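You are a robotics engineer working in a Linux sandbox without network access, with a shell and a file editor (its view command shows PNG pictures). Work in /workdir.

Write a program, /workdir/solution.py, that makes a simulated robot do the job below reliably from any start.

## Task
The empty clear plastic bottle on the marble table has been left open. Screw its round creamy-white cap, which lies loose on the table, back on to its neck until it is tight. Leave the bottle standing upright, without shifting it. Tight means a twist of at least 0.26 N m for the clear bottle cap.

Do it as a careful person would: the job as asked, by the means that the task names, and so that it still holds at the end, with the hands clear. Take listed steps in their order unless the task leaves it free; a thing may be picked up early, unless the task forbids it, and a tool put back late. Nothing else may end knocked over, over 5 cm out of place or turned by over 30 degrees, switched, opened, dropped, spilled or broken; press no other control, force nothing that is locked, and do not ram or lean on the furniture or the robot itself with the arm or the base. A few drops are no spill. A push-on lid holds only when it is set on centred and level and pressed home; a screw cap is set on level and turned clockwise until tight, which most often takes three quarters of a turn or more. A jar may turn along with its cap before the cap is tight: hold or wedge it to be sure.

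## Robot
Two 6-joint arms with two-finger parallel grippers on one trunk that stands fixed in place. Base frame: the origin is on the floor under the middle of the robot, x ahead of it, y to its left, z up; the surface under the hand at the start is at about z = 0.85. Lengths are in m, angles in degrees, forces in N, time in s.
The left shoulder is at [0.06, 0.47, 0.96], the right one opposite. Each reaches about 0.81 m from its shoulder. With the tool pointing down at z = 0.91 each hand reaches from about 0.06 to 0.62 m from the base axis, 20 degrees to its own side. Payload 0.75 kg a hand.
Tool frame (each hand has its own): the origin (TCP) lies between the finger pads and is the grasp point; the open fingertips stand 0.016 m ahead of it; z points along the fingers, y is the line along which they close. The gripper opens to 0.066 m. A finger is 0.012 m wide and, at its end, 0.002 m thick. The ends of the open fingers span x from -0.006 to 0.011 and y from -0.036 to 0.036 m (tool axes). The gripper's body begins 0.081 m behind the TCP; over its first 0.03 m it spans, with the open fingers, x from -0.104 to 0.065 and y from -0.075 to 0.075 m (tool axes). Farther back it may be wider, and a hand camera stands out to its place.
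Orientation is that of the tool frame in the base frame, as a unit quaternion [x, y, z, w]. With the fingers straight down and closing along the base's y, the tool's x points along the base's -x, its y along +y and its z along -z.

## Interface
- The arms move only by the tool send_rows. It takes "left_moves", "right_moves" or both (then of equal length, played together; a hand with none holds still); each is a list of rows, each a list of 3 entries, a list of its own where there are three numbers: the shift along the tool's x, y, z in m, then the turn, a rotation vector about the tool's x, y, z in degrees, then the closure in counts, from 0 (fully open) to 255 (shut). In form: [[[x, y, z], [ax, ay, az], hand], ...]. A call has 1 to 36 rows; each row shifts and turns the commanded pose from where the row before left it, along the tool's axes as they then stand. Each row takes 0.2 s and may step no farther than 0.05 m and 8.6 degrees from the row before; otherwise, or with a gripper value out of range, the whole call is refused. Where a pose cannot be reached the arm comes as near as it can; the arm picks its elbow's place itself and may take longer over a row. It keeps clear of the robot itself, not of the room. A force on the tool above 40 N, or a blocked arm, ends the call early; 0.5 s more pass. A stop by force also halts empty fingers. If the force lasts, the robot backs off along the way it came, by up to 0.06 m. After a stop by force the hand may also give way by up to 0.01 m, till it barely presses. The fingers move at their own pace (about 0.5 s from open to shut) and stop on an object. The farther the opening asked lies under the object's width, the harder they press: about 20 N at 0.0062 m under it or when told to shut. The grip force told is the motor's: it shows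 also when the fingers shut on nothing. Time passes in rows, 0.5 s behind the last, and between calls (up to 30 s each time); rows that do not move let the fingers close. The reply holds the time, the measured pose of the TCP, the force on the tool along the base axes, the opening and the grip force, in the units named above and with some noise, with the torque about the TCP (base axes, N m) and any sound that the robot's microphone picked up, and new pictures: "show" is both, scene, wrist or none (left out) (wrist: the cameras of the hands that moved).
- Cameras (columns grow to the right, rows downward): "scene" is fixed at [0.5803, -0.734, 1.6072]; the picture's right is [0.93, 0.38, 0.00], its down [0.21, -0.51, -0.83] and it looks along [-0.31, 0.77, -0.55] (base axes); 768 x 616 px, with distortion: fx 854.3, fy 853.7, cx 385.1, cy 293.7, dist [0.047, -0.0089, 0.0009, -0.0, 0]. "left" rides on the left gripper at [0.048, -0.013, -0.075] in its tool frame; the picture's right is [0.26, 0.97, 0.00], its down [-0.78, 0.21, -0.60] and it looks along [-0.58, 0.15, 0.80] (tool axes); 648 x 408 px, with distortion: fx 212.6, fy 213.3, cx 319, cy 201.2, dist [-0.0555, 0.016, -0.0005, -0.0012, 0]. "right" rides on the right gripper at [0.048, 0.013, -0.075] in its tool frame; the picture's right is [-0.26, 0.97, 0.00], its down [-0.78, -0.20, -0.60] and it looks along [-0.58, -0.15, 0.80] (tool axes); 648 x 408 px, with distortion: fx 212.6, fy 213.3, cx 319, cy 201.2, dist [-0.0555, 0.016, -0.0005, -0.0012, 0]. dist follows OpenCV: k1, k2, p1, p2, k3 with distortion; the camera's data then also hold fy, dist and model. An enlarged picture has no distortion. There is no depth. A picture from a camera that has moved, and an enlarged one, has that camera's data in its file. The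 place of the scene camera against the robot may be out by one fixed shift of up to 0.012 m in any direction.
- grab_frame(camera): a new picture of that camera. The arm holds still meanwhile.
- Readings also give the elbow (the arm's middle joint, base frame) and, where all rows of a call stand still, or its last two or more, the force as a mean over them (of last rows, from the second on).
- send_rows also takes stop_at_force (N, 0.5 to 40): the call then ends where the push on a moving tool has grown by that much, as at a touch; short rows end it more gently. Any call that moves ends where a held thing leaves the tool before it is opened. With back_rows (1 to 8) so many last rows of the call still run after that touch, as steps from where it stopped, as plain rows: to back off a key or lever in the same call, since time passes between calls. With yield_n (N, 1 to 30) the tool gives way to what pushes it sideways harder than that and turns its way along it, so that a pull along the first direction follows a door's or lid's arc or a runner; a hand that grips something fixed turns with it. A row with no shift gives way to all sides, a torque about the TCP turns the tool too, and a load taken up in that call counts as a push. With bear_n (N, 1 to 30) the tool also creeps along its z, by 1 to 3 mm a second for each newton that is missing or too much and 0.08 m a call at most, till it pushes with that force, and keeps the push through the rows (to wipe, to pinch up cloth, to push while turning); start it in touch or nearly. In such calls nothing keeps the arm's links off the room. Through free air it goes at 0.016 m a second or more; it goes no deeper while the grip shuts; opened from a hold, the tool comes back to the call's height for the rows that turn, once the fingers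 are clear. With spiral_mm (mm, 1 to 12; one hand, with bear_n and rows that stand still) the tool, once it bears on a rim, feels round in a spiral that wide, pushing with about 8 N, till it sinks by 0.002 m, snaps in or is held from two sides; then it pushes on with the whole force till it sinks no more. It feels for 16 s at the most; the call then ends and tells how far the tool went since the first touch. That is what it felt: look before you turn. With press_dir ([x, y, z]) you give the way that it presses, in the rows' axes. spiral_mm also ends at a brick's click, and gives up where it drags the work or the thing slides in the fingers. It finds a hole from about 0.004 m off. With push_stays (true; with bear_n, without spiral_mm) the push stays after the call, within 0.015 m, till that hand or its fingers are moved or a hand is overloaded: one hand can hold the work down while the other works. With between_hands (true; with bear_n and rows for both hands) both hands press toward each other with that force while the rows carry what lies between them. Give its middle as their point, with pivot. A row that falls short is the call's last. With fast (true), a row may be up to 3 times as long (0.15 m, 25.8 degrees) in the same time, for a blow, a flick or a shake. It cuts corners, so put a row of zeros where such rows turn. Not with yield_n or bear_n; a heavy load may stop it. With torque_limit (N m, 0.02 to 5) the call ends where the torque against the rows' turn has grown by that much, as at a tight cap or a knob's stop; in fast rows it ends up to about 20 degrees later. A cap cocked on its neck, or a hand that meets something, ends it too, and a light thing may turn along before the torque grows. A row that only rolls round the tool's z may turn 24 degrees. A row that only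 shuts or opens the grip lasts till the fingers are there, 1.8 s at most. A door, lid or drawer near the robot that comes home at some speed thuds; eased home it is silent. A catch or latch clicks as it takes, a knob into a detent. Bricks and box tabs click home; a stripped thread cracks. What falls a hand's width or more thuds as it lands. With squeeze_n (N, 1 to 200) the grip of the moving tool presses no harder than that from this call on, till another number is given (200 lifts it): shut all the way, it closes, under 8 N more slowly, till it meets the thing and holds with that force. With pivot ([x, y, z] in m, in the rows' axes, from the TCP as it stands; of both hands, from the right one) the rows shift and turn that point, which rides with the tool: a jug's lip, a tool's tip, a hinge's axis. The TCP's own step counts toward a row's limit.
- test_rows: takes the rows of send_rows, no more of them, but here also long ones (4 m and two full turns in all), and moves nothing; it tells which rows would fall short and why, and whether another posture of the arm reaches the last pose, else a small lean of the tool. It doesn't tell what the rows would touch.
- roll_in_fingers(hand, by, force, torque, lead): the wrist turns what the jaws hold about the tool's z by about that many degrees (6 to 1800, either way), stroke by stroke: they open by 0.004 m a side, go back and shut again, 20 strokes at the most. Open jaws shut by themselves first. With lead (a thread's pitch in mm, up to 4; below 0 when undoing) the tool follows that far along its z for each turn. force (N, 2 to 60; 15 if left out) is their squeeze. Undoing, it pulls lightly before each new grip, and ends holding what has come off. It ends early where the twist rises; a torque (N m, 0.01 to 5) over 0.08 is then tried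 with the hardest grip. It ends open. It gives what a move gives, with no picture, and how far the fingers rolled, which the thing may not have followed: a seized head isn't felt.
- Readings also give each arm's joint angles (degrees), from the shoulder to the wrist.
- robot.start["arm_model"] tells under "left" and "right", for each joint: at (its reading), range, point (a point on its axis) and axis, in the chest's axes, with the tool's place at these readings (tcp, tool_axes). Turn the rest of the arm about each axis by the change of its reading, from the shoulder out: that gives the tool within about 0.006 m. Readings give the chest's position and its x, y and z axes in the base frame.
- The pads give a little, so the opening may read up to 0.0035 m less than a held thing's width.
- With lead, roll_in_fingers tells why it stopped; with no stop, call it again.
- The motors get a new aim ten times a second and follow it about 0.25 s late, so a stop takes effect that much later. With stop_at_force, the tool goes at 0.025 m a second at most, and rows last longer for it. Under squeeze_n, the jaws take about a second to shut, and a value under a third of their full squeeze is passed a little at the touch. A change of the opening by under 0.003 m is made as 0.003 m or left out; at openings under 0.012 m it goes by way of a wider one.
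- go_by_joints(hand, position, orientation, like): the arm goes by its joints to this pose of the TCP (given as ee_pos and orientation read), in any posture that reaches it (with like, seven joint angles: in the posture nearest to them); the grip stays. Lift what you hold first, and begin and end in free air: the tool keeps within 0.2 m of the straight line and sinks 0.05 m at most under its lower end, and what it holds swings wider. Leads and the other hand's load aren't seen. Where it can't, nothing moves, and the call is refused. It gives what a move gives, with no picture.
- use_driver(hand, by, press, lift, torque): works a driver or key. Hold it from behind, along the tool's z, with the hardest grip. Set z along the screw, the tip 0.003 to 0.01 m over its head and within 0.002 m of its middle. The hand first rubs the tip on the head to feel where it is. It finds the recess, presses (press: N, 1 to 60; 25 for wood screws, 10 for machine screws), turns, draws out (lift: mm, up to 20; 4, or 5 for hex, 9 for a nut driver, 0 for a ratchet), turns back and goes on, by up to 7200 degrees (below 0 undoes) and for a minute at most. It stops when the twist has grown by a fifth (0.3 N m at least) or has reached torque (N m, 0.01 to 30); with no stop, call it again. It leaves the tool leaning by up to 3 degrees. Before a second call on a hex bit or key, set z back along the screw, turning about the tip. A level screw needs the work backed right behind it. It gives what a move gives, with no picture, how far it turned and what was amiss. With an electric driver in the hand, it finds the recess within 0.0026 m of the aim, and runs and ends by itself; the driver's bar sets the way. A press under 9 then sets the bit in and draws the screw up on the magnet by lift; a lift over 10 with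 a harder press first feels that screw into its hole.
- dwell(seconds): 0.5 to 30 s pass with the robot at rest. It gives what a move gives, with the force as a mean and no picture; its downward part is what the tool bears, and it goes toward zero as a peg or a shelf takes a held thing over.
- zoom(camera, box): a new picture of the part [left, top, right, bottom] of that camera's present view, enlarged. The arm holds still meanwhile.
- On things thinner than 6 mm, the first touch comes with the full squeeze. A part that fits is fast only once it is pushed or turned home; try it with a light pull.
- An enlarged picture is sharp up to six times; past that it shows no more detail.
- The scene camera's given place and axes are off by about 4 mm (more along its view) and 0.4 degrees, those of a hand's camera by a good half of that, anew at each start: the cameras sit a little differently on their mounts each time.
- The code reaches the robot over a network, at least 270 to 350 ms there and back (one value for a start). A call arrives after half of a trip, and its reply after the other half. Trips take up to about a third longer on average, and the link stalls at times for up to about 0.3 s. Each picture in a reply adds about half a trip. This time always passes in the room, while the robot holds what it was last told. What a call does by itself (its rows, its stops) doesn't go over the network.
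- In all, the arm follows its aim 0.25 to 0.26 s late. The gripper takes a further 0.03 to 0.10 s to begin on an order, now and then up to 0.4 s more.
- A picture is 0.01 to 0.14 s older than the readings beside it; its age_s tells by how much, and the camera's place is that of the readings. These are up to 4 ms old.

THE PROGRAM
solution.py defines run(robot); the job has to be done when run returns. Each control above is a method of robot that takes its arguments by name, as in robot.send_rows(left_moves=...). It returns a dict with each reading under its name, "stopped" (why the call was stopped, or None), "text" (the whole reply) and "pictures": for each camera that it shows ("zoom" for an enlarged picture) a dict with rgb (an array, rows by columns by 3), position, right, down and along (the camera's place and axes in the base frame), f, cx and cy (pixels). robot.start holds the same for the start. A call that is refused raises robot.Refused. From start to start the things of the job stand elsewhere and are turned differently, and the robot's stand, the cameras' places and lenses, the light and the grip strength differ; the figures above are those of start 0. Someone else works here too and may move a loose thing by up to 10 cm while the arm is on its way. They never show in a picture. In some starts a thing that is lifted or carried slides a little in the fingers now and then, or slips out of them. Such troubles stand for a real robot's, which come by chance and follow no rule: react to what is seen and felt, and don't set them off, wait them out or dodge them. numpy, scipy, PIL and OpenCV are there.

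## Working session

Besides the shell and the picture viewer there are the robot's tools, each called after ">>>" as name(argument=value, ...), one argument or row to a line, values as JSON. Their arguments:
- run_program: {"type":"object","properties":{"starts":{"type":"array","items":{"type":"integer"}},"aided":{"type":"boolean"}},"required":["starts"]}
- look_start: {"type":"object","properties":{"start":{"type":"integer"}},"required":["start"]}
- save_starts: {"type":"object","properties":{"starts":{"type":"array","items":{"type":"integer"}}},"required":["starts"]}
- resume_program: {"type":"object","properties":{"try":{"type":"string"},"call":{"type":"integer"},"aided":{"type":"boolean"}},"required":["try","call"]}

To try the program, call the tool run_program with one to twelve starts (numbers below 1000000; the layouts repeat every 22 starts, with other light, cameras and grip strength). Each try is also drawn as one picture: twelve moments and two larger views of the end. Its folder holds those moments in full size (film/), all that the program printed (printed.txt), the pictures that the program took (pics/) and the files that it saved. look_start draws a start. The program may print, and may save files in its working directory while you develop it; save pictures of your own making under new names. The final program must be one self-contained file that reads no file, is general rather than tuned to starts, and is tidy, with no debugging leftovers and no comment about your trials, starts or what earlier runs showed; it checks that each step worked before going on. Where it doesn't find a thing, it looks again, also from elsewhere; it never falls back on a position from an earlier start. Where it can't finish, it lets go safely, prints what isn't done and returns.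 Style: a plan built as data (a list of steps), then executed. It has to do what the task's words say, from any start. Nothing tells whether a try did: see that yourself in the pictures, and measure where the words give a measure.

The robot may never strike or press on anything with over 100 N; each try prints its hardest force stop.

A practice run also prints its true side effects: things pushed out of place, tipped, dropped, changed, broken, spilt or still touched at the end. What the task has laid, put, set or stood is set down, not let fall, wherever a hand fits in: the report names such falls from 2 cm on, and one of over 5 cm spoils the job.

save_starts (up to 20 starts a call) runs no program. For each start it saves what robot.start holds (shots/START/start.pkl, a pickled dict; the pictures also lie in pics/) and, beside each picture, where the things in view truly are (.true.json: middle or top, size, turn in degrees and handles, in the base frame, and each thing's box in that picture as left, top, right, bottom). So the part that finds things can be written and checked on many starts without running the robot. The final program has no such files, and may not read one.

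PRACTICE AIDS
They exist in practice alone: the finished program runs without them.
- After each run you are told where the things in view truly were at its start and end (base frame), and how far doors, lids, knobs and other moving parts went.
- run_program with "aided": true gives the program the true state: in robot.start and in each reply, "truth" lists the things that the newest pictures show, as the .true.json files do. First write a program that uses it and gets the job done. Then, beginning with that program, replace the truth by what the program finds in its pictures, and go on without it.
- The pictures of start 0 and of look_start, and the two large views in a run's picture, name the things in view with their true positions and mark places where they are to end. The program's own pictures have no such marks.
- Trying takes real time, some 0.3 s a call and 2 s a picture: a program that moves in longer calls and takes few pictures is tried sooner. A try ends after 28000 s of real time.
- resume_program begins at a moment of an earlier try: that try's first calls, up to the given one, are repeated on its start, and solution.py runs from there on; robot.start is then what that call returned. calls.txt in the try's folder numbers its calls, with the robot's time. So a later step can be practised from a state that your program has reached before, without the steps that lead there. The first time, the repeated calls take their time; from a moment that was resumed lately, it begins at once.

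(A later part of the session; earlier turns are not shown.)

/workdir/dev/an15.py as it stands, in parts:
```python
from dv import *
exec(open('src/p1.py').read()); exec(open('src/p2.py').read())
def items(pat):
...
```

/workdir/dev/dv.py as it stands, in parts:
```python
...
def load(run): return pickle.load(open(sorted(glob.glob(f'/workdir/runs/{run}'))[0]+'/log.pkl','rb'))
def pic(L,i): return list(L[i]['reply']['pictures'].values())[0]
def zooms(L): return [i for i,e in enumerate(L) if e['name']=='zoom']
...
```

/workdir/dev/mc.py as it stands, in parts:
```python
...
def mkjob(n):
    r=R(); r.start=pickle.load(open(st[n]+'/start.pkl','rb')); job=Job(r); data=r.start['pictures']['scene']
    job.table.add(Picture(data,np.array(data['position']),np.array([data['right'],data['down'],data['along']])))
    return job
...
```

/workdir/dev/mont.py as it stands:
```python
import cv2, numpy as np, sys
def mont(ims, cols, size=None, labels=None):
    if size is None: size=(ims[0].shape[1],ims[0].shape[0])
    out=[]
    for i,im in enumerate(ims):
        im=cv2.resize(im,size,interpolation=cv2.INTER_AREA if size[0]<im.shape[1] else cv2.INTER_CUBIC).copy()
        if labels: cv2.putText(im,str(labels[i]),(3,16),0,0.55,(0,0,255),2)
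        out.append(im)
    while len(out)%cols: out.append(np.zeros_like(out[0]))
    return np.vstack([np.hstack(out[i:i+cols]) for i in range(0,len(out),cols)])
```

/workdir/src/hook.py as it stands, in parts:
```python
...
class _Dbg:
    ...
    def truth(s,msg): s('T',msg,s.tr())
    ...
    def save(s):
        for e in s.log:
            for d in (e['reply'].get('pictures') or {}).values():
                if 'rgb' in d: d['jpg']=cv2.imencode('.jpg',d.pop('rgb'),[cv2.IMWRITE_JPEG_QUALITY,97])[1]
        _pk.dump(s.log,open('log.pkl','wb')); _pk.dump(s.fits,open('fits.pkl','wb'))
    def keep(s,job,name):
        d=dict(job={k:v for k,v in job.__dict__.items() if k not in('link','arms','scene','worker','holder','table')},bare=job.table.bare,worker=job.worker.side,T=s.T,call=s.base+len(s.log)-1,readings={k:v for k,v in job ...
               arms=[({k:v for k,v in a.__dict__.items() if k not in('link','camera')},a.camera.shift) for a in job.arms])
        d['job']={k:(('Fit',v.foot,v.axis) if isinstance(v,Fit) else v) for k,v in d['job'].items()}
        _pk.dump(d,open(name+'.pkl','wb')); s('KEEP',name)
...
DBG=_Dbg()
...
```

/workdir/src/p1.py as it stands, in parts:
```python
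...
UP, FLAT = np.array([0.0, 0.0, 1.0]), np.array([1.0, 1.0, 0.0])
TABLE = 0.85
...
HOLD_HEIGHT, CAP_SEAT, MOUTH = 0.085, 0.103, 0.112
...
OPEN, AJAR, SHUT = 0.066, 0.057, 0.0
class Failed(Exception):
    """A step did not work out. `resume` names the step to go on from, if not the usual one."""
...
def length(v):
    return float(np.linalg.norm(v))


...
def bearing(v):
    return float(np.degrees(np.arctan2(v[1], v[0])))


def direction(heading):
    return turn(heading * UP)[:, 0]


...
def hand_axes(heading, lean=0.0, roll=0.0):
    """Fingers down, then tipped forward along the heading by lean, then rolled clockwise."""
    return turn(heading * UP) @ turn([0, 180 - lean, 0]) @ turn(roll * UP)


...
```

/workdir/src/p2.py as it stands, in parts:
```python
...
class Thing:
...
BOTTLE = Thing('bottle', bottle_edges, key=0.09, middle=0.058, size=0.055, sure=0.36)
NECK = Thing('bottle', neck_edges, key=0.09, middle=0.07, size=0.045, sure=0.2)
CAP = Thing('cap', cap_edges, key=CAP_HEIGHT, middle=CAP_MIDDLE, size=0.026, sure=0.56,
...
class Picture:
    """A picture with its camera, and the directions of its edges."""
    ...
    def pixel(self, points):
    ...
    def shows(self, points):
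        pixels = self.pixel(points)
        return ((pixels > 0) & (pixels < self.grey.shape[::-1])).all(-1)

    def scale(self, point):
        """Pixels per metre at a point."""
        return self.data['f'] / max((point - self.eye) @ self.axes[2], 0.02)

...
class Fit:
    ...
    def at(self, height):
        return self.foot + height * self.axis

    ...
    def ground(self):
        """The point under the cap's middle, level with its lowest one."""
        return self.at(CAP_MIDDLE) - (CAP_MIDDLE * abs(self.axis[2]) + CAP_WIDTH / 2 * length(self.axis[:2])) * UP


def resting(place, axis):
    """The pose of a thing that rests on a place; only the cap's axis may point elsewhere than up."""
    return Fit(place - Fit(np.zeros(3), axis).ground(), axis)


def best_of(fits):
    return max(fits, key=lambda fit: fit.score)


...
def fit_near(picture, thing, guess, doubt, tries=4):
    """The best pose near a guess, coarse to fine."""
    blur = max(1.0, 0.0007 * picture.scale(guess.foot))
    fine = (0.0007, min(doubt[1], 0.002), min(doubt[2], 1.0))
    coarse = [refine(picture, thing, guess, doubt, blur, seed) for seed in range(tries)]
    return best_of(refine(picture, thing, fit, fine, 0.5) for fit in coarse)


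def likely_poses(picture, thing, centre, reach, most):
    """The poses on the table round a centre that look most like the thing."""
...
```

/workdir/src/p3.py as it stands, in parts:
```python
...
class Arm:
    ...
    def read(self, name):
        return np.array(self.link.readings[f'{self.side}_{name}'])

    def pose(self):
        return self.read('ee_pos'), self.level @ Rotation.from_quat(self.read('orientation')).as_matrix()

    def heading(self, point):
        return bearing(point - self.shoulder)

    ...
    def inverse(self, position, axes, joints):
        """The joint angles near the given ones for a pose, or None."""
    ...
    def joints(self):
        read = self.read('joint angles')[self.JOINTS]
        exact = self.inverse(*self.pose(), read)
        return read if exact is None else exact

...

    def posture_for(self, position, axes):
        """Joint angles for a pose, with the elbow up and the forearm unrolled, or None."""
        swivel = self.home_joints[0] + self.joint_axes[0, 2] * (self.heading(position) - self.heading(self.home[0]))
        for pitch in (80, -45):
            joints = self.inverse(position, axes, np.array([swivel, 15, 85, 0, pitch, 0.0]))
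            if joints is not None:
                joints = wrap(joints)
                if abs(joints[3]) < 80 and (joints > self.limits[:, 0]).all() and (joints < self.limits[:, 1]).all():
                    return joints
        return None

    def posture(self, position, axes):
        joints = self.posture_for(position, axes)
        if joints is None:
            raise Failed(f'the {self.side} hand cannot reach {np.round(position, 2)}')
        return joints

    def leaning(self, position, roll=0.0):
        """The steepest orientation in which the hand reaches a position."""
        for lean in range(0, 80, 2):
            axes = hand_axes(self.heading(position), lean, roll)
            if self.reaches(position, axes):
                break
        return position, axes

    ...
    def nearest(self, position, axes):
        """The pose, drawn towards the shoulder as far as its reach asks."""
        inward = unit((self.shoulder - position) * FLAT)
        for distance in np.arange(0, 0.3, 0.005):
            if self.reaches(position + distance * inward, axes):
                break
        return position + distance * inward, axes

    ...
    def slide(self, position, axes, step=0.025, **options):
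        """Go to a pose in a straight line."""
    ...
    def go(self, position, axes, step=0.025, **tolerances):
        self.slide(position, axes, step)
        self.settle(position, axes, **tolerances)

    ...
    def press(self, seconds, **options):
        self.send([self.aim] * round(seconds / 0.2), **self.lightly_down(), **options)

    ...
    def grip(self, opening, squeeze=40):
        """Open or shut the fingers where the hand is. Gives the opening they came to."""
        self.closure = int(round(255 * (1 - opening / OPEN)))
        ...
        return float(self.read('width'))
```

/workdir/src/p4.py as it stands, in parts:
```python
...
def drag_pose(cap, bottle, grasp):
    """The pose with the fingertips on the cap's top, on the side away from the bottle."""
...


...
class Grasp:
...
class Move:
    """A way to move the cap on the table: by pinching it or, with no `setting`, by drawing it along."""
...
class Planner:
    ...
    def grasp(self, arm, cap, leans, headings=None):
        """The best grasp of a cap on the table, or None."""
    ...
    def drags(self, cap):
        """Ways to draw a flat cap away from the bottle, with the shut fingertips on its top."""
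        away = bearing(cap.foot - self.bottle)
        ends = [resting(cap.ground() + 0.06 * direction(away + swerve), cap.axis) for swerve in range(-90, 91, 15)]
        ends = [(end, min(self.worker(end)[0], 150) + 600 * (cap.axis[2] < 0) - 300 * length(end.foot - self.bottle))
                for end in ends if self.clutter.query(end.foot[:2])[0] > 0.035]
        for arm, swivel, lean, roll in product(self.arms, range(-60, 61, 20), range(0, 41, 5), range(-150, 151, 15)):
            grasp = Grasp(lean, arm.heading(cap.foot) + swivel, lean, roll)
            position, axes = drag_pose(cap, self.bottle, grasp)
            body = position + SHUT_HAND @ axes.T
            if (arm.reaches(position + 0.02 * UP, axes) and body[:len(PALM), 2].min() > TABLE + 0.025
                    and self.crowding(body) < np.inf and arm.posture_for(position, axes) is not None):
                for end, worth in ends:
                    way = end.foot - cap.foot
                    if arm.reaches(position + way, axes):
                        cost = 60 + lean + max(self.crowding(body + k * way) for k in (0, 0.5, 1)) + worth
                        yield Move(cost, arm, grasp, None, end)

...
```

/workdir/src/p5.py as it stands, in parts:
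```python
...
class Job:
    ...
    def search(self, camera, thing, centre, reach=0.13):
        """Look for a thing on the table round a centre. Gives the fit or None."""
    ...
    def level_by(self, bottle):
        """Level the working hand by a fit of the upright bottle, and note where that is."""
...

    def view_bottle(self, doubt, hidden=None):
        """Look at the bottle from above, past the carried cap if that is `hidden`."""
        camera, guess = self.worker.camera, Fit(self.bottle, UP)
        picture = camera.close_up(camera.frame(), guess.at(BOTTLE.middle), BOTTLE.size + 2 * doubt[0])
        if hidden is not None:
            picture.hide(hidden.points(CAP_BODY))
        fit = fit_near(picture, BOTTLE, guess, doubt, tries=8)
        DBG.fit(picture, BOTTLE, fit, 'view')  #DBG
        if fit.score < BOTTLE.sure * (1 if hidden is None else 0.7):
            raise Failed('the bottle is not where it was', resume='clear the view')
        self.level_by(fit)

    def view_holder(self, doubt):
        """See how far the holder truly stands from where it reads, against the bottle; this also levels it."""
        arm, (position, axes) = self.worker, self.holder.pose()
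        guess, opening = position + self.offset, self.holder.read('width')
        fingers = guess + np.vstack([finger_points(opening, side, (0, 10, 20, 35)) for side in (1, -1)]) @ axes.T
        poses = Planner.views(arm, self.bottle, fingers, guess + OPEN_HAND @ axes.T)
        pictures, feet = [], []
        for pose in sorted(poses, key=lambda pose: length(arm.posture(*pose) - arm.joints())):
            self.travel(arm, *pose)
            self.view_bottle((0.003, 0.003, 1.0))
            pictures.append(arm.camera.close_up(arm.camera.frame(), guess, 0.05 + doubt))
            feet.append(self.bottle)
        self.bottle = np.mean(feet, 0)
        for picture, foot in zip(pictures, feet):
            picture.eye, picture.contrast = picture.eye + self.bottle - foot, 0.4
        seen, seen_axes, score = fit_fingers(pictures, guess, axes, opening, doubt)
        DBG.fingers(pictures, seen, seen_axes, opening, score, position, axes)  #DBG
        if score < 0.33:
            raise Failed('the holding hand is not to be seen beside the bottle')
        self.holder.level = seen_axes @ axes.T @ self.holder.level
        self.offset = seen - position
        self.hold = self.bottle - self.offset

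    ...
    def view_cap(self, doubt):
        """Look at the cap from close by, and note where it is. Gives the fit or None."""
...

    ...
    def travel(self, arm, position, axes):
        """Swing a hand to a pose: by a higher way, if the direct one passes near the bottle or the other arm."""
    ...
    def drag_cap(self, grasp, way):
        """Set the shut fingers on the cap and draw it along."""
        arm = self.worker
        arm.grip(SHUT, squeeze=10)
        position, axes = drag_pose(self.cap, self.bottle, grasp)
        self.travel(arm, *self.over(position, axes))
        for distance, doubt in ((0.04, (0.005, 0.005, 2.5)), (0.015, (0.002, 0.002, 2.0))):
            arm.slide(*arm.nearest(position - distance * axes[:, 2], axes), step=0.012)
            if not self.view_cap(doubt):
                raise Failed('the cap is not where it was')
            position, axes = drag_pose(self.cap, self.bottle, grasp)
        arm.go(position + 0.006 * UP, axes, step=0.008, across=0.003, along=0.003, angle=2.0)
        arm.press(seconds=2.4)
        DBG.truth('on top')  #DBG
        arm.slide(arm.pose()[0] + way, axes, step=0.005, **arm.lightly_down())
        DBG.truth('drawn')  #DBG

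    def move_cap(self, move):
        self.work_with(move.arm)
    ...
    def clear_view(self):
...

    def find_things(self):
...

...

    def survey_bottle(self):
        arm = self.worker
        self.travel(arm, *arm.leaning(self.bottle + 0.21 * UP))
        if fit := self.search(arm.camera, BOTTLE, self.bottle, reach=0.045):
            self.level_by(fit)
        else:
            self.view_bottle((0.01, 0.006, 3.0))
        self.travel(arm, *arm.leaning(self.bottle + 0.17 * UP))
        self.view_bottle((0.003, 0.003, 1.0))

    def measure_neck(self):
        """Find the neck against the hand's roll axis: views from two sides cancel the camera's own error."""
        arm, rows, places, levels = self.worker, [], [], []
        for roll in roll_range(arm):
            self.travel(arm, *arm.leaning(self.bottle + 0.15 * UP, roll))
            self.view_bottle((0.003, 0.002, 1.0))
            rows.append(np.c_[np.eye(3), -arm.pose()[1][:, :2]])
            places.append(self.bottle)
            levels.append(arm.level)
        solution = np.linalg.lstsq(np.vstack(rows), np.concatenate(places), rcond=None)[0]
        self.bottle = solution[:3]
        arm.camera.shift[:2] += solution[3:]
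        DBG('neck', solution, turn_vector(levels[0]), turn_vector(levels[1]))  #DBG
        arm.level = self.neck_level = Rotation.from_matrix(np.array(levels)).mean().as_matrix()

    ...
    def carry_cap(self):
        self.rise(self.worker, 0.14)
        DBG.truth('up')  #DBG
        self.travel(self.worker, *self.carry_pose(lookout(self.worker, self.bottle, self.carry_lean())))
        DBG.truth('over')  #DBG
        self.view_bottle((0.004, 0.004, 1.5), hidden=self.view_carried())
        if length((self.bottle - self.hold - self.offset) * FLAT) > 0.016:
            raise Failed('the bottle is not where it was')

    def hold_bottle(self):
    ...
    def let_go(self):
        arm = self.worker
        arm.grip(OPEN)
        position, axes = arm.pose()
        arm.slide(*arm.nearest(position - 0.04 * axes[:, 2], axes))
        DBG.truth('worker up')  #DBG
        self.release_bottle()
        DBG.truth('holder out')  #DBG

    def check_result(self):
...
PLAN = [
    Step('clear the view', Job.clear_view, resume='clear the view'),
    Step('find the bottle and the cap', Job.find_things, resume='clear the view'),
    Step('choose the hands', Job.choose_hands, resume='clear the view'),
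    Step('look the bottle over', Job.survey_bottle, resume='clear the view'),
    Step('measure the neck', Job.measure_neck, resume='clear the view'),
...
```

```bash
cd /workdir; python - <<'EOF'
s=open('src/p2.py').read()
s=s.replace("NECK = Thing('bottle', neck_edges, key=0.09, middle=0.07, size=0.045, sure=0.2)","NEAR_BOTTLE = Thing('bottle', bottle_edges, key=0.09, middle=0.058, size=0.055, sure=0.22)\nNECK = Thing('bottle', neck_edges, key=0.09, middle=0.07, size=0.045, sure=0.13)")
open('src/p2.py','w').write(s)
s=open('src/p5.py').read()
old=s[s.index("    def survey_bottle(self"):s.index("    def measure_neck(self")]
new='''    def survey_bottle(self):
        arm = self.worker
        self.travel(arm, *arm.leaning(self.bottle + 0.21 * UP))
        fit = self.search(arm.camera, NEAR_BOTTLE, self.bottle, reach=0.045)
        if not fit:
            raise Failed('the bottle is not where it was')
        self.level_by(fit)
        self.travel(arm, *arm.leaning(self.bottle + 0.17 * UP))
        self.view_bottle((0.003, 0.003, 1.0))

'''
s=s.replace(old,new)
old=s[s.index("        fit = fit_near(picture, BOTTLE, guess, doubt, tries=8)"):s.index("    def view_holder(self")]
new='''        guesses = [guess, *likely_poses(picture, NEAR_BOTTLE, self.bottle, reach=0.045, most=1)]
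        fit = best_of(fit_near(picture, NEAR_BOTTLE, guess, doubt, tries=5) for guess in guesses)
        DBG.fit(picture, BOTTLE, fit, 'view')  #DBG
        if fit.score < NEAR_BOTTLE.sure or length((fit.at(MOUTH) - self.bottle) * FLAT) > 0.016:
            raise Failed('the bottle is not where it was', resume='clear the view')
        self.level_by(fit)

'''
s=s.replace(old,new)
s=s.replace('''        if length((self.bottle - self.hold - self.offset) * FLAT) > 0.016:
            raise Failed('the bottle is not where it was')
''','')
open('src/p5.py','w').write(s)
EOF
cat > src/x5.py <<'EOF'
def _truth(name):
    return np.array(DBG.T[name]['centre'])
def loop(job,i=0,stop=99):
    names=[s.name for s in PLAN]; n=0
    while i<min(len(PLAN),stop):
        st=PLAN[i]; DBG('==',st.name,job.link.readings['time_s'])
        try:
            st.action(job); DBG.keep(job,f'k{i}'); i+=1
        except Failed as e:
            DBG('FAILED',e); DBG.truth(''); print('FAILED',st.name,':',e); n+=1
            if n>4: break
            i=names.index(e.resume or st.resume)
def run(robot):
    job=Job(robot)
    try:
        loop(job,0,4)
        arm=job.worker; cap=_truth('clear bottle cap'); b=job.bottle.copy()
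        to=np.r_[cap[:2]+[-0.07,-0.006],b[2]]
        p,A=arm.leaning(b+0.10*UP); arm.slide(p+.03*UP,A); arm.go(p,A,step=.01,across=.002); arm.grip(SHUT,15)
        arm.slide(p+.02*UP,A); p,_=arm.leaning(to+0.10*UP); arm.slide(p+.02*UP,A,step=.015); arm.go(p+.004*UP,A,step=.005,across=.002); arm.press(2); arm.grip(OPEN); arm.slide(*arm.nearest(p+.05*UP,A))
        DBG.truth('prepared'); DBG.keep(job,'kp')
        loop(job)
    finally: DBG.save()
EOF
dev/mk x5
```

```text
1535 solution.py
```

>>> run_program(
  starts=[15,4],
  aided=true,
)

```text
start 15: the program crashed; ended at 28 s after 23 calls; force stops 0; side effects: clear bottle is still touched; picture: runs/033_start15/film.png
truly, at the start (base frame, m): clear bottle middle [0.306, -0.032, 0.906], turned 92.0 degrees; clear bottle cap middle [0.47, 0.01, 0.858], turned -90.0 degrees; scale tare button middle [0.544, 0.065, 0.869], slid to -0.0 (shut 0.0, open 0.002); steel plate middle [0.583, -0.203, 0.864], turned -90.0 degrees; steel plate middle [0.583, -0.202, 0.86], turned -90.0 degrees; clean paper cup middle [0.55, 0.3, 0.892], turned -80.0 degrees; scale middle [0.63, 0.12, 0.859], turned -90.0 degrees; mint-stained paper cup middle [0.544, -0.366, 0.892], turned -90.0 degrees; short stirring stick middle [0.55, -0.369, 0.896], turned -3.0 degrees; clean paper cup middle [0.54, 0.395, 0.892], turned -125.0 degrees
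truly, at the end (base frame, m): clear bottle middle [0.307, -0.035, 0.906], turned 94.0 degrees; clear bottle cap middle [0.47, 0.01, 0.858], turned -90.0 degrees; scale tare button middle [0.544, 0.065, 0.869], slid to -0.0 (shut 0.0, open 0.002); steel plate middle [0.583, -0.203, 0.864], turned -90.0 degrees; steel plate middle [0.583, -0.202, 0.86], turned -90.0 degrees; scale middle [0.63, 0.12, 0.859], turned -90.0 degrees; clean paper cup middle [0.55, 0.3, 0.892], turned -80.0 degrees; clean paper cup middle [0.54, 0.395, 0.892], turned -125.0 degrees; mint-stained paper cup middle [0.544, -0.366, 0.892], turned -90.0 degrees; short stirring stick middle [0.55, -0.369, 0.896], turned -3.0 degrees; clean paper cup middle [0.55, 0.49, 0.892], turned -40.0 degrees
truly, parts that move: scale tare button slides from 0 (shut) to 2 (open) mm: -0 at the start, -0 to -0 on the way, -0 at the end
Traceback (most recent call last):
  File "solution.py", line 1532, in run
    arm.slide(p+.02*UP,A); p,_=arm.leaning(to+0.10*UP); arm.slide(p+.02*UP,A,step=.015); arm.go(p+.004*UP,A,step=.005,across=.002); arm.press(2); arm.grip(OPEN); arm.slide(*arm.nearest(p+.05*UP,A))
    ~~~~~~~~~^^^^^^^^^^^^
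  File "solution.py", line 673, in slide
    self.drive([b + self.sag + self.SLACK * np.clip((b - a) / 0.1, -1, 1)
    ~~~~~~~~~~^^^^^^^^^^^^^^^^^^^^^^^^^^^^^^^^^^^^^^^^^^^^^^^^^^^^^^^^^^^
  File "solution.py", line 642, in drive
    raise Failed(f'the {self.side} hand was stopped on its way')
<run_path>.Failed: the right hand was stopped on its way

start 4: the program ran to its end; ended at 377 s after 242 calls; force stops 0; side effects: none; picture: runs/033_start4/film.png
truly, at the start (base frame, m): clear bottle middle [0.365, 0.073, 0.906], turned 77.0 degrees; clear bottle cap middle [0.47, 0.06, 0.858], turned -90.0 degrees; scale tare button middle [0.544, 0.115, 0.869], slid to -0.0 (shut 0.0, open 0.002); steel plate middle [0.583, -0.153, 0.864], turned -90.0 degrees; clean paper cup middle [0.55, 0.35, 0.892], turned -80.0 degrees; steel plate middle [0.583, -0.152, 0.86], turned -90.0 degrees; clean paper cup middle [0.54, 0.445, 0.892], turned -125.0 degrees; mint-stained paper cup middle [0.545, -0.316, 0.892], turned -90.0 degrees; scale middle [0.63, 0.17, 0.859], turned -90.0 degrees
truly, at the end (base frame, m): clear bottle middle [0.409, 0.054, 0.906], turned 81.0 degrees; clear bottle cap middle [0.409, 0.054, 0.957], turned -19.0 degrees; mint-stained paper cup middle [0.545, -0.316, 0.892], turned -90.0 degrees; clean paper cup middle [0.55, 0.35, 0.892], turned -80.0 degrees; clean paper cup middle [0.54, 0.445, 0.892], turned -125.0 degrees; scale tare button middle [0.544, 0.115, 0.869], slid to -0.0 (shut 0.0, open 0.002); steel plate middle [0.583, -0.153, 0.864], turned -90.0 degrees; steel plate middle [0.583, -0.152, 0.86], turned -90.0 degrees
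truly, parts that move: scale tare button slides from 0 (shut) to 2 (open) mm: -0 at the start, -0 to -0 on the way, -0 at the end
```

```bash
cd /workdir; dev/lg 033_start15 | tail -5 | cut -c1-300; python dev/sm.py 033; dev/lg 033_start4 | grep -v "settle\|T turned" | sed -n '/prepared/,/measure the neck/p' | cut -c1-250
```

```text
[18] fit bottle view 0.74 [ 0.3097 -0.0343 0.8461] [-0. 0.1] [ 3.6 -2.2 -3.9]
[18] KEEP k3
[20] settle right [0.1 0.7 2.8] [-0.1 -0.1 -0.1] [-0.1 -0.2 0.1 0.1 -0.2 0. ]
[21] settle right [-0.3 0.1 -0.6] [ 0.1 -0.2 -0.1] [-0.1 -0.2 0.1 0.1 -0.3 -0.1]
[23] # send_rows stopped in row 3 (right hand): the held thing left the tool; the commanded pose is now the measured one []
033_start4 !!REACH[67] !!REACH[68] F0.66 F0.65 g12,9 w57 (0.9,6) v (2.2,-1) @ (0.5,-9) rel t1 p-12 lean0 sh6 turned 282 tw [0.34, 0.36, 0.47] true 278 z0.957 t0 sh6
033_start15 !!LEFT[23]
[34] T prepared tle[0.403, 0.053, 0.906] y82.0 t0 cap[0.47, 0.06, 0.858] y-90.0 t0
[34] KEEP kp
[34] == clear the view 47.4
[35] travel left 0 [0.069 0.069 0.1 ]
[36] travel right 0 [0.1 0.1 0.1]
[37] KEEP k0
[37] == find the bottle and the cap 53.3
[39] search bottle scene [0.3627 0.073 0.85 ] [(0.51, 0), (0.3, 1), (0.22, 1), (0.22, 1), (0.2, 1), (0.16, 0)]
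[40] fit bottle scene 0.65 [0.4007 0.0404 0.8439] [0.5 0.2] [ -1.8 -12.4 -6.1]
[43] search cap scene [0.4656 0.0475 0.85 ] [(0.54, 0), (0.31, 90), (0.3, 0), (0.27, 90), (0.27, 89), (0.27, 1)]
[44] fit cap scene 0.63 [0.4693 0.0481 0.8396] [ 1. -0.5] [ -0.6 -12. -10.4]
[45] KEEP k1
[45] == choose the hands 53.3
[45] hands inf None [0.4656 0.0475 0.85 ] [0. 0. 1.]
[45] move 92.06939325597584 left Grasp(cost=25, heading=-106.1617040443748, lean=25, roll=90) None [0.4748 0.1068 0.85 ] [0. 0. 1.]
[45] travel left 0 [0.1 0.082 0.082]
[48] search bottle left [0.3991 0.0402 0.85 ] [(0.5, 1), (0.38, 10), (0.26, 8)]
[49] fit bottle left 0.62 [0.4045 0.0537 0.8505] [-0.5 -0.3] [0.9 0.4 0.5]
[49] travel left 0 [0.084 0.043 0.043]
[52] fit bottle view 0.56 [0.4004 0.0523 0.8493] [0.2 0.3] [-2.4 -0.5 -0.7]
[52] travel left 0 [0.044 0.044 0.069]
[55] search cap left [0.4656 0.0475 0.85 ] [(0.75, 2), (0.33, 93), (0.25, 5), (0.25, 91), (0.22, 2), (0.22, 86)]
[56] fit cap left 0.79 [0.4707 0.0601 0.849 ] [0.8 0.9] [ 0.9 0.2 -1. ]
[57] travel left 0 [0.063 0.056 0.083]
[61] fit cap left 0.58 [0.473 0.0547 0.854 ] [-1.6 1.2] [ 2.8 -5.2 4. ]
[64] fit cap left 0.43 [0.4717 0.0528 0.8511] [-3.3 4.7] [ 1.3 -6.6 1.1]
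[66] T on top tle[0.403, 0.053, 0.906] y82.0 t0 cap[0.471, 0.058, 0.858] y-90.0 t0
[67] # send_rows None ['left hand out of reach, approached as far as the arm can: row 16 (row 16: joint 6 at its end (1 is at the shoulder); short by 0.005 m and 0.0 degrees)']
[67] T drawn tle[0.403, 0.053, 0.906] y82.0 t0 cap[0.47, 0.098, 0.858] y-90.0 t1
[68] # send_rows None ['left hand out of reach, approached as far as the arm can: row 1 (row 1: joint 6 at its end (1 is at the shoulder); short by 0.007 m and 1.0 degrees)']
[70] travel left 0 [0.097 0.097 0.1 ]
[71] travel right 0 [0.1 0.1 0.1]
[74] search bottle scene [0.401 0.053 0.85 ] [(0.54, 0), (0.34, 1), (0.33, 1), (0.33, 0), (0.22, 1), (0.18, 1)]
[75] fit bottle scene 0.67 [0.4006 0.0404 0.8445] [0.4 0.2] [ -2. -12.4 -5.6]
[78] search cap scene [0.4713 0.0534 0.85 ] [(0.72, 1), (0.33, 1), (0.28, 1), (0.26, 90), (0.25, 90), (0.24, 90)]
[79] fit cap scene 0.83 [0.48 0.1266 0.8429] [0.5 1.7] [ -1.9 -13.1 -7.1]
[80] hands 19.01920622602526 left [0.4774 0.1259 0.85 ] [0. 0. 1.]
[80] KEEP k2
[80] == look the bottle over 109.6
[80] travel left 0 [0.1 0.082 0.082]
[83] search bottle left [0.401 0.053 0.8494] [(0.52, 0), (0.3, 5), (0.3, 1)]
[84] fit bottle left 0.64 [0.4016 0.053 0.8504] [ 0. -0.] [-1.4 -0. 0.4]
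[84] travel left 0 [0.076 0.043 0.043]
[87] fit bottle view 0.58 [0.4009 0.0525 0.8495] [0.2 0.2] [-1.9 -0.3 -0.5]
[87] KEEP k3
[87] == measure the neck 121.9
```

```bash
cd /workdir; cat > dev/t2.py <<'EOF'
import sys; sys.argv=['',0]
exec(open('dev/mc.py').read().split("if __name__")[0])
job=mkjob(4); a=job.arms[0]; print(a.limits.T)
L=load('033_start4')
for i in range(64,71): print(i,L[i]['state']['left_joint angles'],L[i]['state']['left_ee_pos'],L[i]['truth']['clear bottle cap']['centre'])
for r in (.3,.45,.55):
  for lean in (-33,-20,0,25,48):
    o=[]
    for z in (.02,.05,.1,.15,.2,.27):
        p=a.shoulder*FLAT+r*direction(-45)+(.85+z)*UP; j=a.inverse(p,hand_axes(-45,lean),np.array([45,15,85,0,80,0.])); o.append(None if j is None else round(j[4]))
    print(r,lean,o)
EOF
python dev/t2.py
```

```text
[[-175. -104.    2. -175. -105. -175.]
 [ 175.   70.  178.  175.  126.  175.]]
64 [34.8, 44.2, 0.0, 57.5, 28.6, 71.7, -169.0] [0.4789, 0.0683, 0.897] [0.47, 0.06, 0.858]
65 [35.7, 44.5, 0.0, 58.4, 28.6, 69.4, -168.5] [0.4766, 0.0608, 0.8893] [0.47, 0.06, 0.858]
66 [35.7, 44.5, 0.0, 58.8, 29.1, 68.5, -168.6] [0.4771, 0.0593, 0.8879] [0.471, 0.058, 0.858]
67 [31.6, 40.0, 0.0, 67.5, 30.9, 67.9, -175.9] [0.4772, 0.1015, 0.8874] [0.47, 0.098, 0.858]
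68 [31.6, 38.3, 0.0, 67.9, 30.9, 67.9, -175.7] [0.4779, 0.1017, 0.9018] [0.479, 0.125, 0.858]
69 [29.1, 35.9, 0.0, 45.5, 27.4, 92.2, -164.2] [0.487, 0.1273, 1.0368] [0.482, 0.14, 0.858]
70 [29.0, 38.4, 0.0, 41.3, 27.7, 95.3, -162.7] [0.4886, 0.1263, 1.0352] [0.482, 0.14, 0.858]
0.3 -33 [87, 91, 100, 109, 118, 131]
0.3 -20 [73, 79, 88, 97, 106, 120]
0.3 0 [51, 57, 67, 77, 87, 100]
0.3 25 [19, 27, 39, 50, 61, 74]
0.3 48 [-19, -8, 8, 22, 33, 47]
0.45 -33 [109, 114, 122, 133, None, None]
0.45 -20 [91, 95, 103, 113, 124, None]
0.45 0 [63, 68, 76, 85, 95, 110]
0.45 25 [27, 32, 41, 50, 60, 73]
0.45 48 [-10, -4, 6, 16, 26, 40]
0.55 -33 [None, None, None, None, None, None]
0.55 -20 [None, None, None, None, None, None]
0.55 0 [79, 84, 93, 106, None, None]
0.55 25 [37, 42, 50, 58, 68, 83]
0.55 48 [-1, 4, 12, 21, 30, 43]
```

```bash
cd /workdir; python - <<'EOF'
s=open('src/p3.py').read()
s=s.replace('''    def posture_for(self, position, axes):
        """Joint angles for a pose, with the elbow up and the forearm unrolled, or None."""''','''    def posture_for(self, position, axes, margin=10):
        """Joint angles for a pose, with the elbow up, the forearm unrolled and a margin to their ends, or None."""''')
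s=s.replace('''                if abs(joints[3]) < 80 and (joints > self.limits[:, 0]).all() and (joints < self.limits[:, 1]).all():''','''                if abs(joints[3]) < 80 and np.minimum(joints - self.limits[:, 0], self.limits[:, 1] - joints).min() > margin:''')
s=s.replace("        joints = self.posture_for(position, axes)\n        if joints is None:\n            raise","        joints = self.posture_for(position, axes, margin=0)\n        if joints is None:\n            raise")
open('src/p3.py','w').write(s)
s=open('src/p4.py').read()
s=s.replace("grasp = Grasp(lean, arm.heading(cap.foot) + swivel, lean, roll)","grasp = Grasp(lean + abs(roll) / 20, arm.heading(cap.foot) + swivel, lean, roll)")
s=s.replace("cost = 60 + lean + max(","cost = 60 + grasp.cost + max(")
s=s.replace("and arm.posture_for(position, axes) is not None):\n                for end","and arm.posture_for(position, axes, margin=25) is not None):\n                for end")
open('src/p4.py','w').write(s)
s=open('src/p5.py').read()
old=s[s.index("        for distance, doubt in ((0.04, (0.005, 0.005, 2.5)), (0.015"):s.index("        arm.go(position + 0.006 * UP")]
new='''        arm.slide(*arm.nearest(position - 0.04 * axes[:, 2], axes))
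        if not self.view_cap((0.005, 0.005, 2.5)):
            raise Failed('the cap is not where it was')
        position, axes = drag_pose(self.cap, self.bottle, grasp)
'''
s=s.replace(old,new)
s=s.replace("""        DBG.truth('drawn')  #DBG
""","""        DBG.truth('drawn')  #DBG
        arm.slide(*arm.nearest(arm.pose()[0] + 0.03 * UP, axes), step=0.01)
""")
open('src/p5.py','w').write(s)
s=open('src/x5.py').read()
s=s[:s.index('def run')]
open('src/x6.py','w').write(s+'''def run(robot):
    job=Job(robot)
    try:
        loop(job,0,2)
        arm=job.arms[0]; place=np.array([.35,.22,TABLE])
        for k in range(2):
            h=arm.heading(job.cap.foot) if k==0 else bearing(job.cap.axis*np.sign(job.cap.axis@direction(arm.heading(place))))
            g,s=Grasp(0,h,48),Grasp(0,arm.heading(place),-33)
            axis=hand_axes(s.heading,s.lean)@hand_axes(g.heading,g.lean).T@job.cap.axis
            DBG('move',g,s,axis); job.move_cap(Move(0,arm,g,s,resting(place,axis))); job.clear_view(); job.find_things(); DBG('now',job.cap.ground(),job.cap.axis); DBG.truth('prepared'); DBG.keep(job,f'kp{k}')
        loop(job,2,3)
    finally: DBG.save()
''')
EOF
python dev/mc.py 0 | cut -c1-150 | grep -v direct; dev/mk x6
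```

```text
1536 solution.py
```

>>> run_program(
  starts=[12,2],
  aided=true,
)

```text
start 12: the program crashed; ended at 35 s after 28 calls; force stops 0; side effects: clear bottle/cap is still touched; picture: runs/034_start12/film.png
truly, at the start (base frame, m): clear bottle middle [0.287, 0.007, 0.906], turned -57.0 degrees; clear bottle cap middle [0.47, 0.06, 0.858], turned -90.0 degrees; scale tare button middle [0.544, 0.115, 0.869], slid to -0.0 (shut 0.0, open 0.002); clean paper cup middle [0.55, 0.35, 0.892], turned -80.0 degrees; scale middle [0.63, 0.17, 0.859], turned -90.0 degrees; clean paper cup middle [0.54, 0.445, 0.892], turned -125.0 degrees; steel plate middle [0.583, -0.153, 0.864], turned -90.0 degrees; steel plate middle [0.583, -0.152, 0.86], turned -90.0 degrees; short stirring stick middle [0.55, -0.319, 0.896], turned -3.0 degrees; mint-stained paper cup middle [0.544, -0.316, 0.892], turned -90.0 degrees
truly, at the end (base frame, m): clear bottle middle [0.287, 0.007, 0.906], turned -57.0 degrees; clear bottle cap middle [0.474, 0.066, 0.995], turned -89.0 degrees; scale tare button middle [0.544, 0.115, 0.869], slid to -0.0 (shut 0.0, open 0.002); scale middle [0.63, 0.17, 0.859], turned -90.0 degrees; steel plate middle [0.583, -0.153, 0.864], turned -90.0 degrees; steel plate middle [0.583, -0.152, 0.86], turned -90.0 degrees; clean paper cup middle [0.55, 0.35, 0.892], turned -80.0 degrees; short stirring stick middle [0.55, -0.319, 0.896], turned -3.0 degrees; mint-stained paper cup middle [0.544, -0.316, 0.892], turned -90.0 degrees; clean stirring stick middle [0.675, 0.37, 0.855], turned -88.0 degrees; clean stirring stick middle [0.693, 0.367, 0.855], turned -90.0 degrees; clean paper cup middle [0.54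, 0.445, 0.892], turned -125.0 degrees; purple-stained paper cup middle [0.643, -0.283, 0.892], turned -90.0 degrees; clean stirring stick middle [0.711, 0.372, 0.855], turned -92.0 degrees; pink-smeared stirring stick middle [0.726, -0.251, 0.913], turned 161.0 degrees; stick tray middle [0.72, 0.37, 0.856], turned -90.0 degrees
truly, parts that move: scale tare button slides from 0 (shut) to 2 (open) mm: -0 at the start, -0 to -0 on the way, -0 at the end
Traceback (most recent call last):
  File "solution.py", line 1534, in run
    DBG('move',g,s,axis); job.move_cap(Move(0,arm,g,s,resting(place,axis))); job.clear_view(); job.find_things(); DBG('now',job.cap.ground(),job.cap.axis); DBG.truth('prepared'); DBG.keep(job,f'kp{k}')
                                                                             ~~~~~~~~~~~~~~^^
  File "solution.py", line 1261, in clear_view
    self.put_cap_down()
    ~~~~~~~~~~~~~~~~~^^
  File "solution.py", line 1184, in put_cap_down
    self.travel(arm, *self.over(position, axes))
    ~~~~~~~~~~~^^^^^^^^^^^^^^^^^^^^^^^^^^^^^^^^^
  File "solution.py", line 1111, in travel
    way = np.linspace(arm.posture(*start) if height else arm.joints(), arm.posture(*end), 16)
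                                                                       ~~~~~~~~~~~^^^^^^
  File "solution.py", line 570, in posture
    raise Failed(f'the {self.side} hand cannot reach {np.round(position, 2)}')
<run_path>.Failed: the left hand cannot reach [0.38 0.22 1.03]

start 2: the program crashed; ended at 86 s after 71 calls; force stops 0; side effects: none; picture: runs/034_start2/film.png
truly, at the start (base frame, m): clear bottle middle [0.288, -0.084, 0.906], turned -102.0 degrees; clear bottle cap middle [0.47, 0.06, 0.858], turned -90.0 degrees; short stirring stick middle [0.55, -0.319, 0.896], turned -3.0 degrees; mint-stained paper cup middle [0.544, -0.316, 0.892], turned -90.0 degrees; steel plate middle [0.583, -0.153, 0.864], turned -90.0 degrees; steel plate middle [0.583, -0.152, 0.86], turned -90.0 degrees; scale tare button middle [0.544, 0.115, 0.869], slid to -0.0 (shut 0.0, open 0.002); purple-stained paper cup middle [0.643, -0.283, 0.892], turned -90.0 degrees; orange-stained paper cup middle [0.637, -0.356, 0.892], turned -90.0 degrees; marbled stirring stick middle [0.691, -0.324, 0.906], turned 157.0 degrees; cream-stained stirring stick middle [0.659, -0.415, 0.903], turned 179.0 degrees; white-tipped stirring stick middle [0.704, -0.316, 0.896], turned 142.0 degrees; pink-smeared stirring stick middle [0.726, -0.251, 0.913], turned 161.0 degrees; pink-stained paper cup middle [0.703, -0.324, 0.892], turned -90.0 degrees; scale middle [0.63, 0.17, 0.859], turned -90.0 degrees; cream-stained paper cup middle [0.671, -0.42, 0.892], turned -90.0 degrees
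truly, at the end (base frame, m): clear bottle middle [0.288, -0.084, 0.906], turned -102.0 degrees; clear bottle cap middle [0.361, 0.209, 0.858], turned -134.0 degrees; scale tare button middle [0.544, 0.115, 0.869], slid to -0.0 (shut 0.0, open 0.002); clean paper cup middle [0.55, 0.35, 0.892], turned -80.0 degrees; scale middle [0.63, 0.17, 0.859], turned -90.0 degrees; clean paper cup middle [0.54, 0.445, 0.892], turned -125.0 degrees; short stirring stick middle [0.55, -0.319, 0.896], turned -3.0 degrees; mint-stained paper cup middle [0.544, -0.316, 0.892], turned -90.0 degrees; clean stirring stick middle [0.675, 0.37, 0.855], turned -88.0 degrees; clean stirring stick middle [0.693, 0.367, 0.855], turned -90.0 degrees; clean paper cup middle [0.55, 0.54, 0.892], turned -40.0 degrees; clean stirring stick middle [0.711, 0.372, 0.855], turned -92.0 degrees; stick tray middle [0.72, 0.37, 0.856], turned -90.0 degrees; clean stirring stick middle [0.729, 0.371, 0.855], turned -89.0 degrees
truly, parts that move: scale tare button slides from 0 (shut) to 2 (open) mm: -0 at the start, -0 to -0 on the way, -0 at the end
Traceback (most recent call last):
  File "solution.py", line 1534, in run
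    DBG('move',g,s,axis); job.move_cap(Move(0,arm,g,s,resting(place,axis))); job.clear_view(); job.find_things(); DBG('now',job.cap.ground(),job.cap.axis); DBG.truth('prepared'); DBG.keep(job,f'kp{k}')
                          ~~~~~~~~~~~~^^^^^^^^^^^^^^^^^^^^^^^^^^^^^^^^^^^^^
  File "solution.py", line 1219, in move_cap
    error = self.sight_cap()
  File "solution.py", line 1051, in sight_cap
    raise Failed('the cap is not where it was', resume='clear the view')
<run_path>.Failed: the cap is not where it was
```

```bash
cd /workdir; dev/lg 034_start2 | grep -v "settle" | cut -c1-220 | sed -n '9,$p'; dev/lg 034_start12 | grep -v "settle" | cut -c1-220 | tail -9
```

```text
[8] search cap scene [0.36 0. 0.85] [(0.76, 0), (0.38, 0), (0.36, 0), (0.36, 0), (0.3, 0), (0.28, 0)]
[9] fit cap scene 0.87 [0.4803 0.0631 0.8559] [1.2 0.2] [10.4 3.1 5.9]
[10] KEEP k1
[10] move Grasp(cost=0, heading=-43.90035142311475, lean=48, roll=0.0) Grasp(cost=0, heading=-40.77493735837825, lean=-33, roll=0.0) [ 0.748 -0.645 0.1564]
[10] travel left 0 [0.1 0.1 0.1]
[13] search cap left [0.4824 0.0636 0.85 ] [(0.81, 4), (0.4, 89), (0.31, 3), (0.29, 97), (0.29, 90), (0.27, 2)]
[14] fit cap left 0.85 [0.4611 0.0695 0.8484] [ 3.5 -0.7] [-8.4 9.4 -1.6]
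[14] travel left 0 [0.1 0.1 0.1]
[18] fit cap left 0.71 [0.4738 0.0708 0.8412] [ 1.9 -0.8] [ 4. 10.7 -8.8]
[21] fit cap left 0.68 [0.4733 0.0676 0.8419] [ 2.1 -1.2] [ 3.6 7.5 -8.1]
[23] T before pick tle[0.288, -0.084, 0.906] y-102.0 t0 cap[0.47, 0.06, 0.858] y-90.0 t0
[24] T picked 0.0427 23.1 tle[0.288, -0.084, 0.906] y-102.0 t0 cap[0.468, 0.057, 0.86] y-91.0 t3
[25] T lifted tle[0.288, -0.084, 0.906] y-102.0 t0 cap[0.467, 0.062, 0.87] y-90.0 t4
[27] fit cap left 0.68 [0.4727 0.0688 0.8551] [ 1.5 -4.5] [ 5.9 6.2 -7.9]
[27] carried [ 0.0044 -0.0014 0.0085] [-50.8666 -2.1215]
[28] travel left 0 [0.1 0.1 0.1]
[32] T set down tle[0.288, -0.084, 0.906] y-102.0 t0 cap[0.328, 0.222, 0.873] y-125.0 t81
[33] T opened tle[0.288, -0.084, 0.906] y-102.0 t0 cap[0.361, 0.209, 0.858] y-134.0 t180
[34] T off tle[0.288, -0.084, 0.906] y-102.0 t0 cap[0.361, 0.209, 0.858] y-134.0 t180
[35] travel left 0 [0.1 0.1 0.1]
[36] travel right 0 [0.1 0.1 0.1]
[39] search bottle scene [ 0.3001 -0.0797 0.85 ] [(0.67, 0), (0.62, 0), (0.36, 0), (0.16, 1), (0.16, 0), (0.16, 1)]
[40] fit bottle scene 0.78 [ 0.2996 -0.0794 0.8542] [-0.2 0. ] [11.4 4.6 4.2]
[43] search cap scene [0.3292 0.2258 0.85 ] [(0.32, 1), (0.32, 90), (0.31, 89), (0.31, 90), (0.29, 90), (0.28, 1)]
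[45] search cap scene [0.3 0.24 0.85] [(0.32, 89), (0.3, 1), (0.29, 89), (0.28, 89), (0.28, 90), (0.27, 1)]
[47] search cap scene [0.52 0.24 0.85] [(0.35, 0), (0.35, 0), (0.3, 90), (0.29, 90), (0.29, 90), (0.27, 90)]
[48] fit cap scene 0.3 [0.5615 0.3467 0.8569] [ 0.2 -1.1] [200.5 137.5 6.9]
[49] fit cap scene 0.31 [0.5599 0.3445 0.8605] [-1. -0.9] [198.8 135.4 10.5]
[51] search cap scene [0.36 0. 0.85] [(0.38, 0), (0.38, 0), (0.38, 0), (0.3, 1), (0.28, 0), (0.26, 0)]
[52] fit cap scene 0.31 [ 0.2486 -0.0503 0.841 ] [-0.1 0.2] [-112.4 -259.2 -9. ]
[53] fit cap scene 0.32 [ 0.2482 -0.0519 0.8409] [-0. 0.1] [-112.8 -260.9 -9.1]
[55] search cap scene [0.56 0. 0.85] [(0.35, 90), (0.31, 90), (0.3, 0), (0.28, 90), (0.27, 91), (0.25, 90)]
[56] fit cap scene 0.33 [ 0.6425 -0.1165 0.8849] [-53.8 -19.6] [ 274. -328.2 26.8]
[58] search cap scene [ 0.3 -0.24 0.85] [(0.36, 0), (0.32, 89), (0.32, 89), (0.31, 90), (0.27, 91), (0.26, 89)]
[59] fit cap scene 0.32 [ 0.2482 -0.1074 0.8428] [-0.5 -0.2] [-112.9 -316.4 -7.2]
[61] search cap scene [ 0.52 -0.24 0.85] [(0.36, 89), (0.34, 90), (0.33, 90), (0.33, 90), (0.32, 89), (0.32, 90)]
[62] fit cap scene 0.31 [ 0.5793 -0.342 0.8729] [ 9.1 56.5] [ 219.5 -543.1 15.2]
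[63] fit cap scene 0.24 [ 0.6153 -0.3213 0.8672] [-9.6 56.5] [ 253. -522.4 9.3]
[63] travel left 0 [0.1 0.1 0.1]
[66] search cap left [0.3292 0.2258 0.85 ] [(0.41, 88), (0.29, 85), (0.28, 91), (0.28, 88), (0.28, 92), (0.27, 1)]
[67] fit cap left 0.57 [0.3748 0.2036 0.8183] [-43.9 36.2] [ 7.6 -0.3 -38.7]
[67] travel left 0 [0.1 0.1 0.1]
[68] now [0.3686 0.2087 0.85 ] [-0.7721 0.6355 0. ]
[68] T prepared tle[0.288, -0.084, 0.906] y-102.0 t0 cap[0.361, 0.209, 0.858] y-134.0 t180
[68] KEEP kp0
[68] move Grasp(cost=0, heading=-39.4595888393534, lean=48, roll=0.0) Grasp(cost=0, heading=-40.77493735837825, lean=-33, roll=0.0) [-0.1185 0.1022 0.9877]
[68] travel left 0 [0.1 0.1 0.1]
[71] search cap left [0.3686 0.2087 0.85 ] [(0.28, 81), (0.28, 85), (0.24, 6), (0.21, 86), (0.18, 7), (0.18, 88)]
[14] fit cap left 0.87 [0.4702 0.0685 0.8504] [ 1.6 -0.9] [0.4 8.3 0.3]
[14] travel left 0 [0.1 0.1 0.1]
[18] fit cap left 0.65 [0.4705 0.0624 0.8461] [-2.6 -2.7] [ 0.2 2. -4. ]
[21] fit cap left 0.72 [0.4693 0.0605 0.8474] [-1.6 -3.3] [-0.9 0. -2.6]
[23] T before pick tle[0.287, 0.007, 0.906] y-57.0 t0 cap[0.47, 0.06, 0.858] y-90.0 t0
[24] T picked 0.0422 27.8 tle[0.287, 0.007, 0.906] y-57.0 t0 cap[0.472, 0.063, 0.861] y-91.0 t5
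[25] T lifted tle[0.287, 0.007, 0.906] y-57.0 t0 cap[0.47, 0.061, 0.874] y-91.0 t6
[27] fit cap left 0.67 [0.4695 0.0624 0.8641] [ 4.5 -0.9] [ 0.1 1.3 -2.9]
[27] carried [0.0044 0.0003 0.0053] [-50.9275 2.7427]
```

```bash
cd /workdir; cat > dev/an23.py <<'EOF'
from dv import *
for f in 'p1 p2 p3'.split(): exec(open(f'src/{f}.py').read())
L=load('034_start2'); ims=[]
for i in (43,45,66,67,71):
    d=dict(pic(L,i)); d['rgb']=cv2.imdecode(d['jpg'],1); P=Picture(d,np.array(d['position']),np.array([d['right'],d['down'],d['along']]))
    c=np.array(L[i]['truth']['clear bottle cap']['centre']); u=P.pixel(c); r=P.scale(c)*.05
    lo=np.maximum(u-r,0).astype(int); hi=(u+r).astype(int); ims.append(np.ascontiguousarray(d['rgb'][lo[1]:hi[1],lo[0]:hi[0],::-1]))
L=load('026_start18')
for i in zooms(L):
    t=L[i]['truth'].get('clear bottle cap')
    if t and t['tilt']>170:
        d=dict(pic(L,i)); d['rgb']=cv2.imdecode(d['jpg'],1); P=Picture(d,np.array(d['position']),np.array([d['right'],d['down'],d['along']]))
        c=np.array(t['centre']); u=P.pixel(c); r=P.scale(c)*.05
        if P.shows(c) and len(ims)<10:
            print(i,L[i]['kw']); lo=np.maximum(u-r,0).astype(int); hi=(u+r).astype(int); ims.append(np.ascontiguousarray(d['rgb'][lo[1]:hi[1],lo[0]:hi[0],::-1]))
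cv2.imwrite('view/a.png',mont(ims,5,(320,320)))
EOF
python dev/an23.py
```

```text
51 {'camera': 'scene', 'box': [377, 302, 768, 615]}
54 {'camera': 'scene', 'box': [374, 297, 764, 609]}
68 {'camera': 'right', 'box': [196, 79, 468, 250]}
72 {'camera': 'right', 'box': [193, 75, 472, 251]}
80 {'camera': 'left', 'box': [160, 79, 441, 255]}
```

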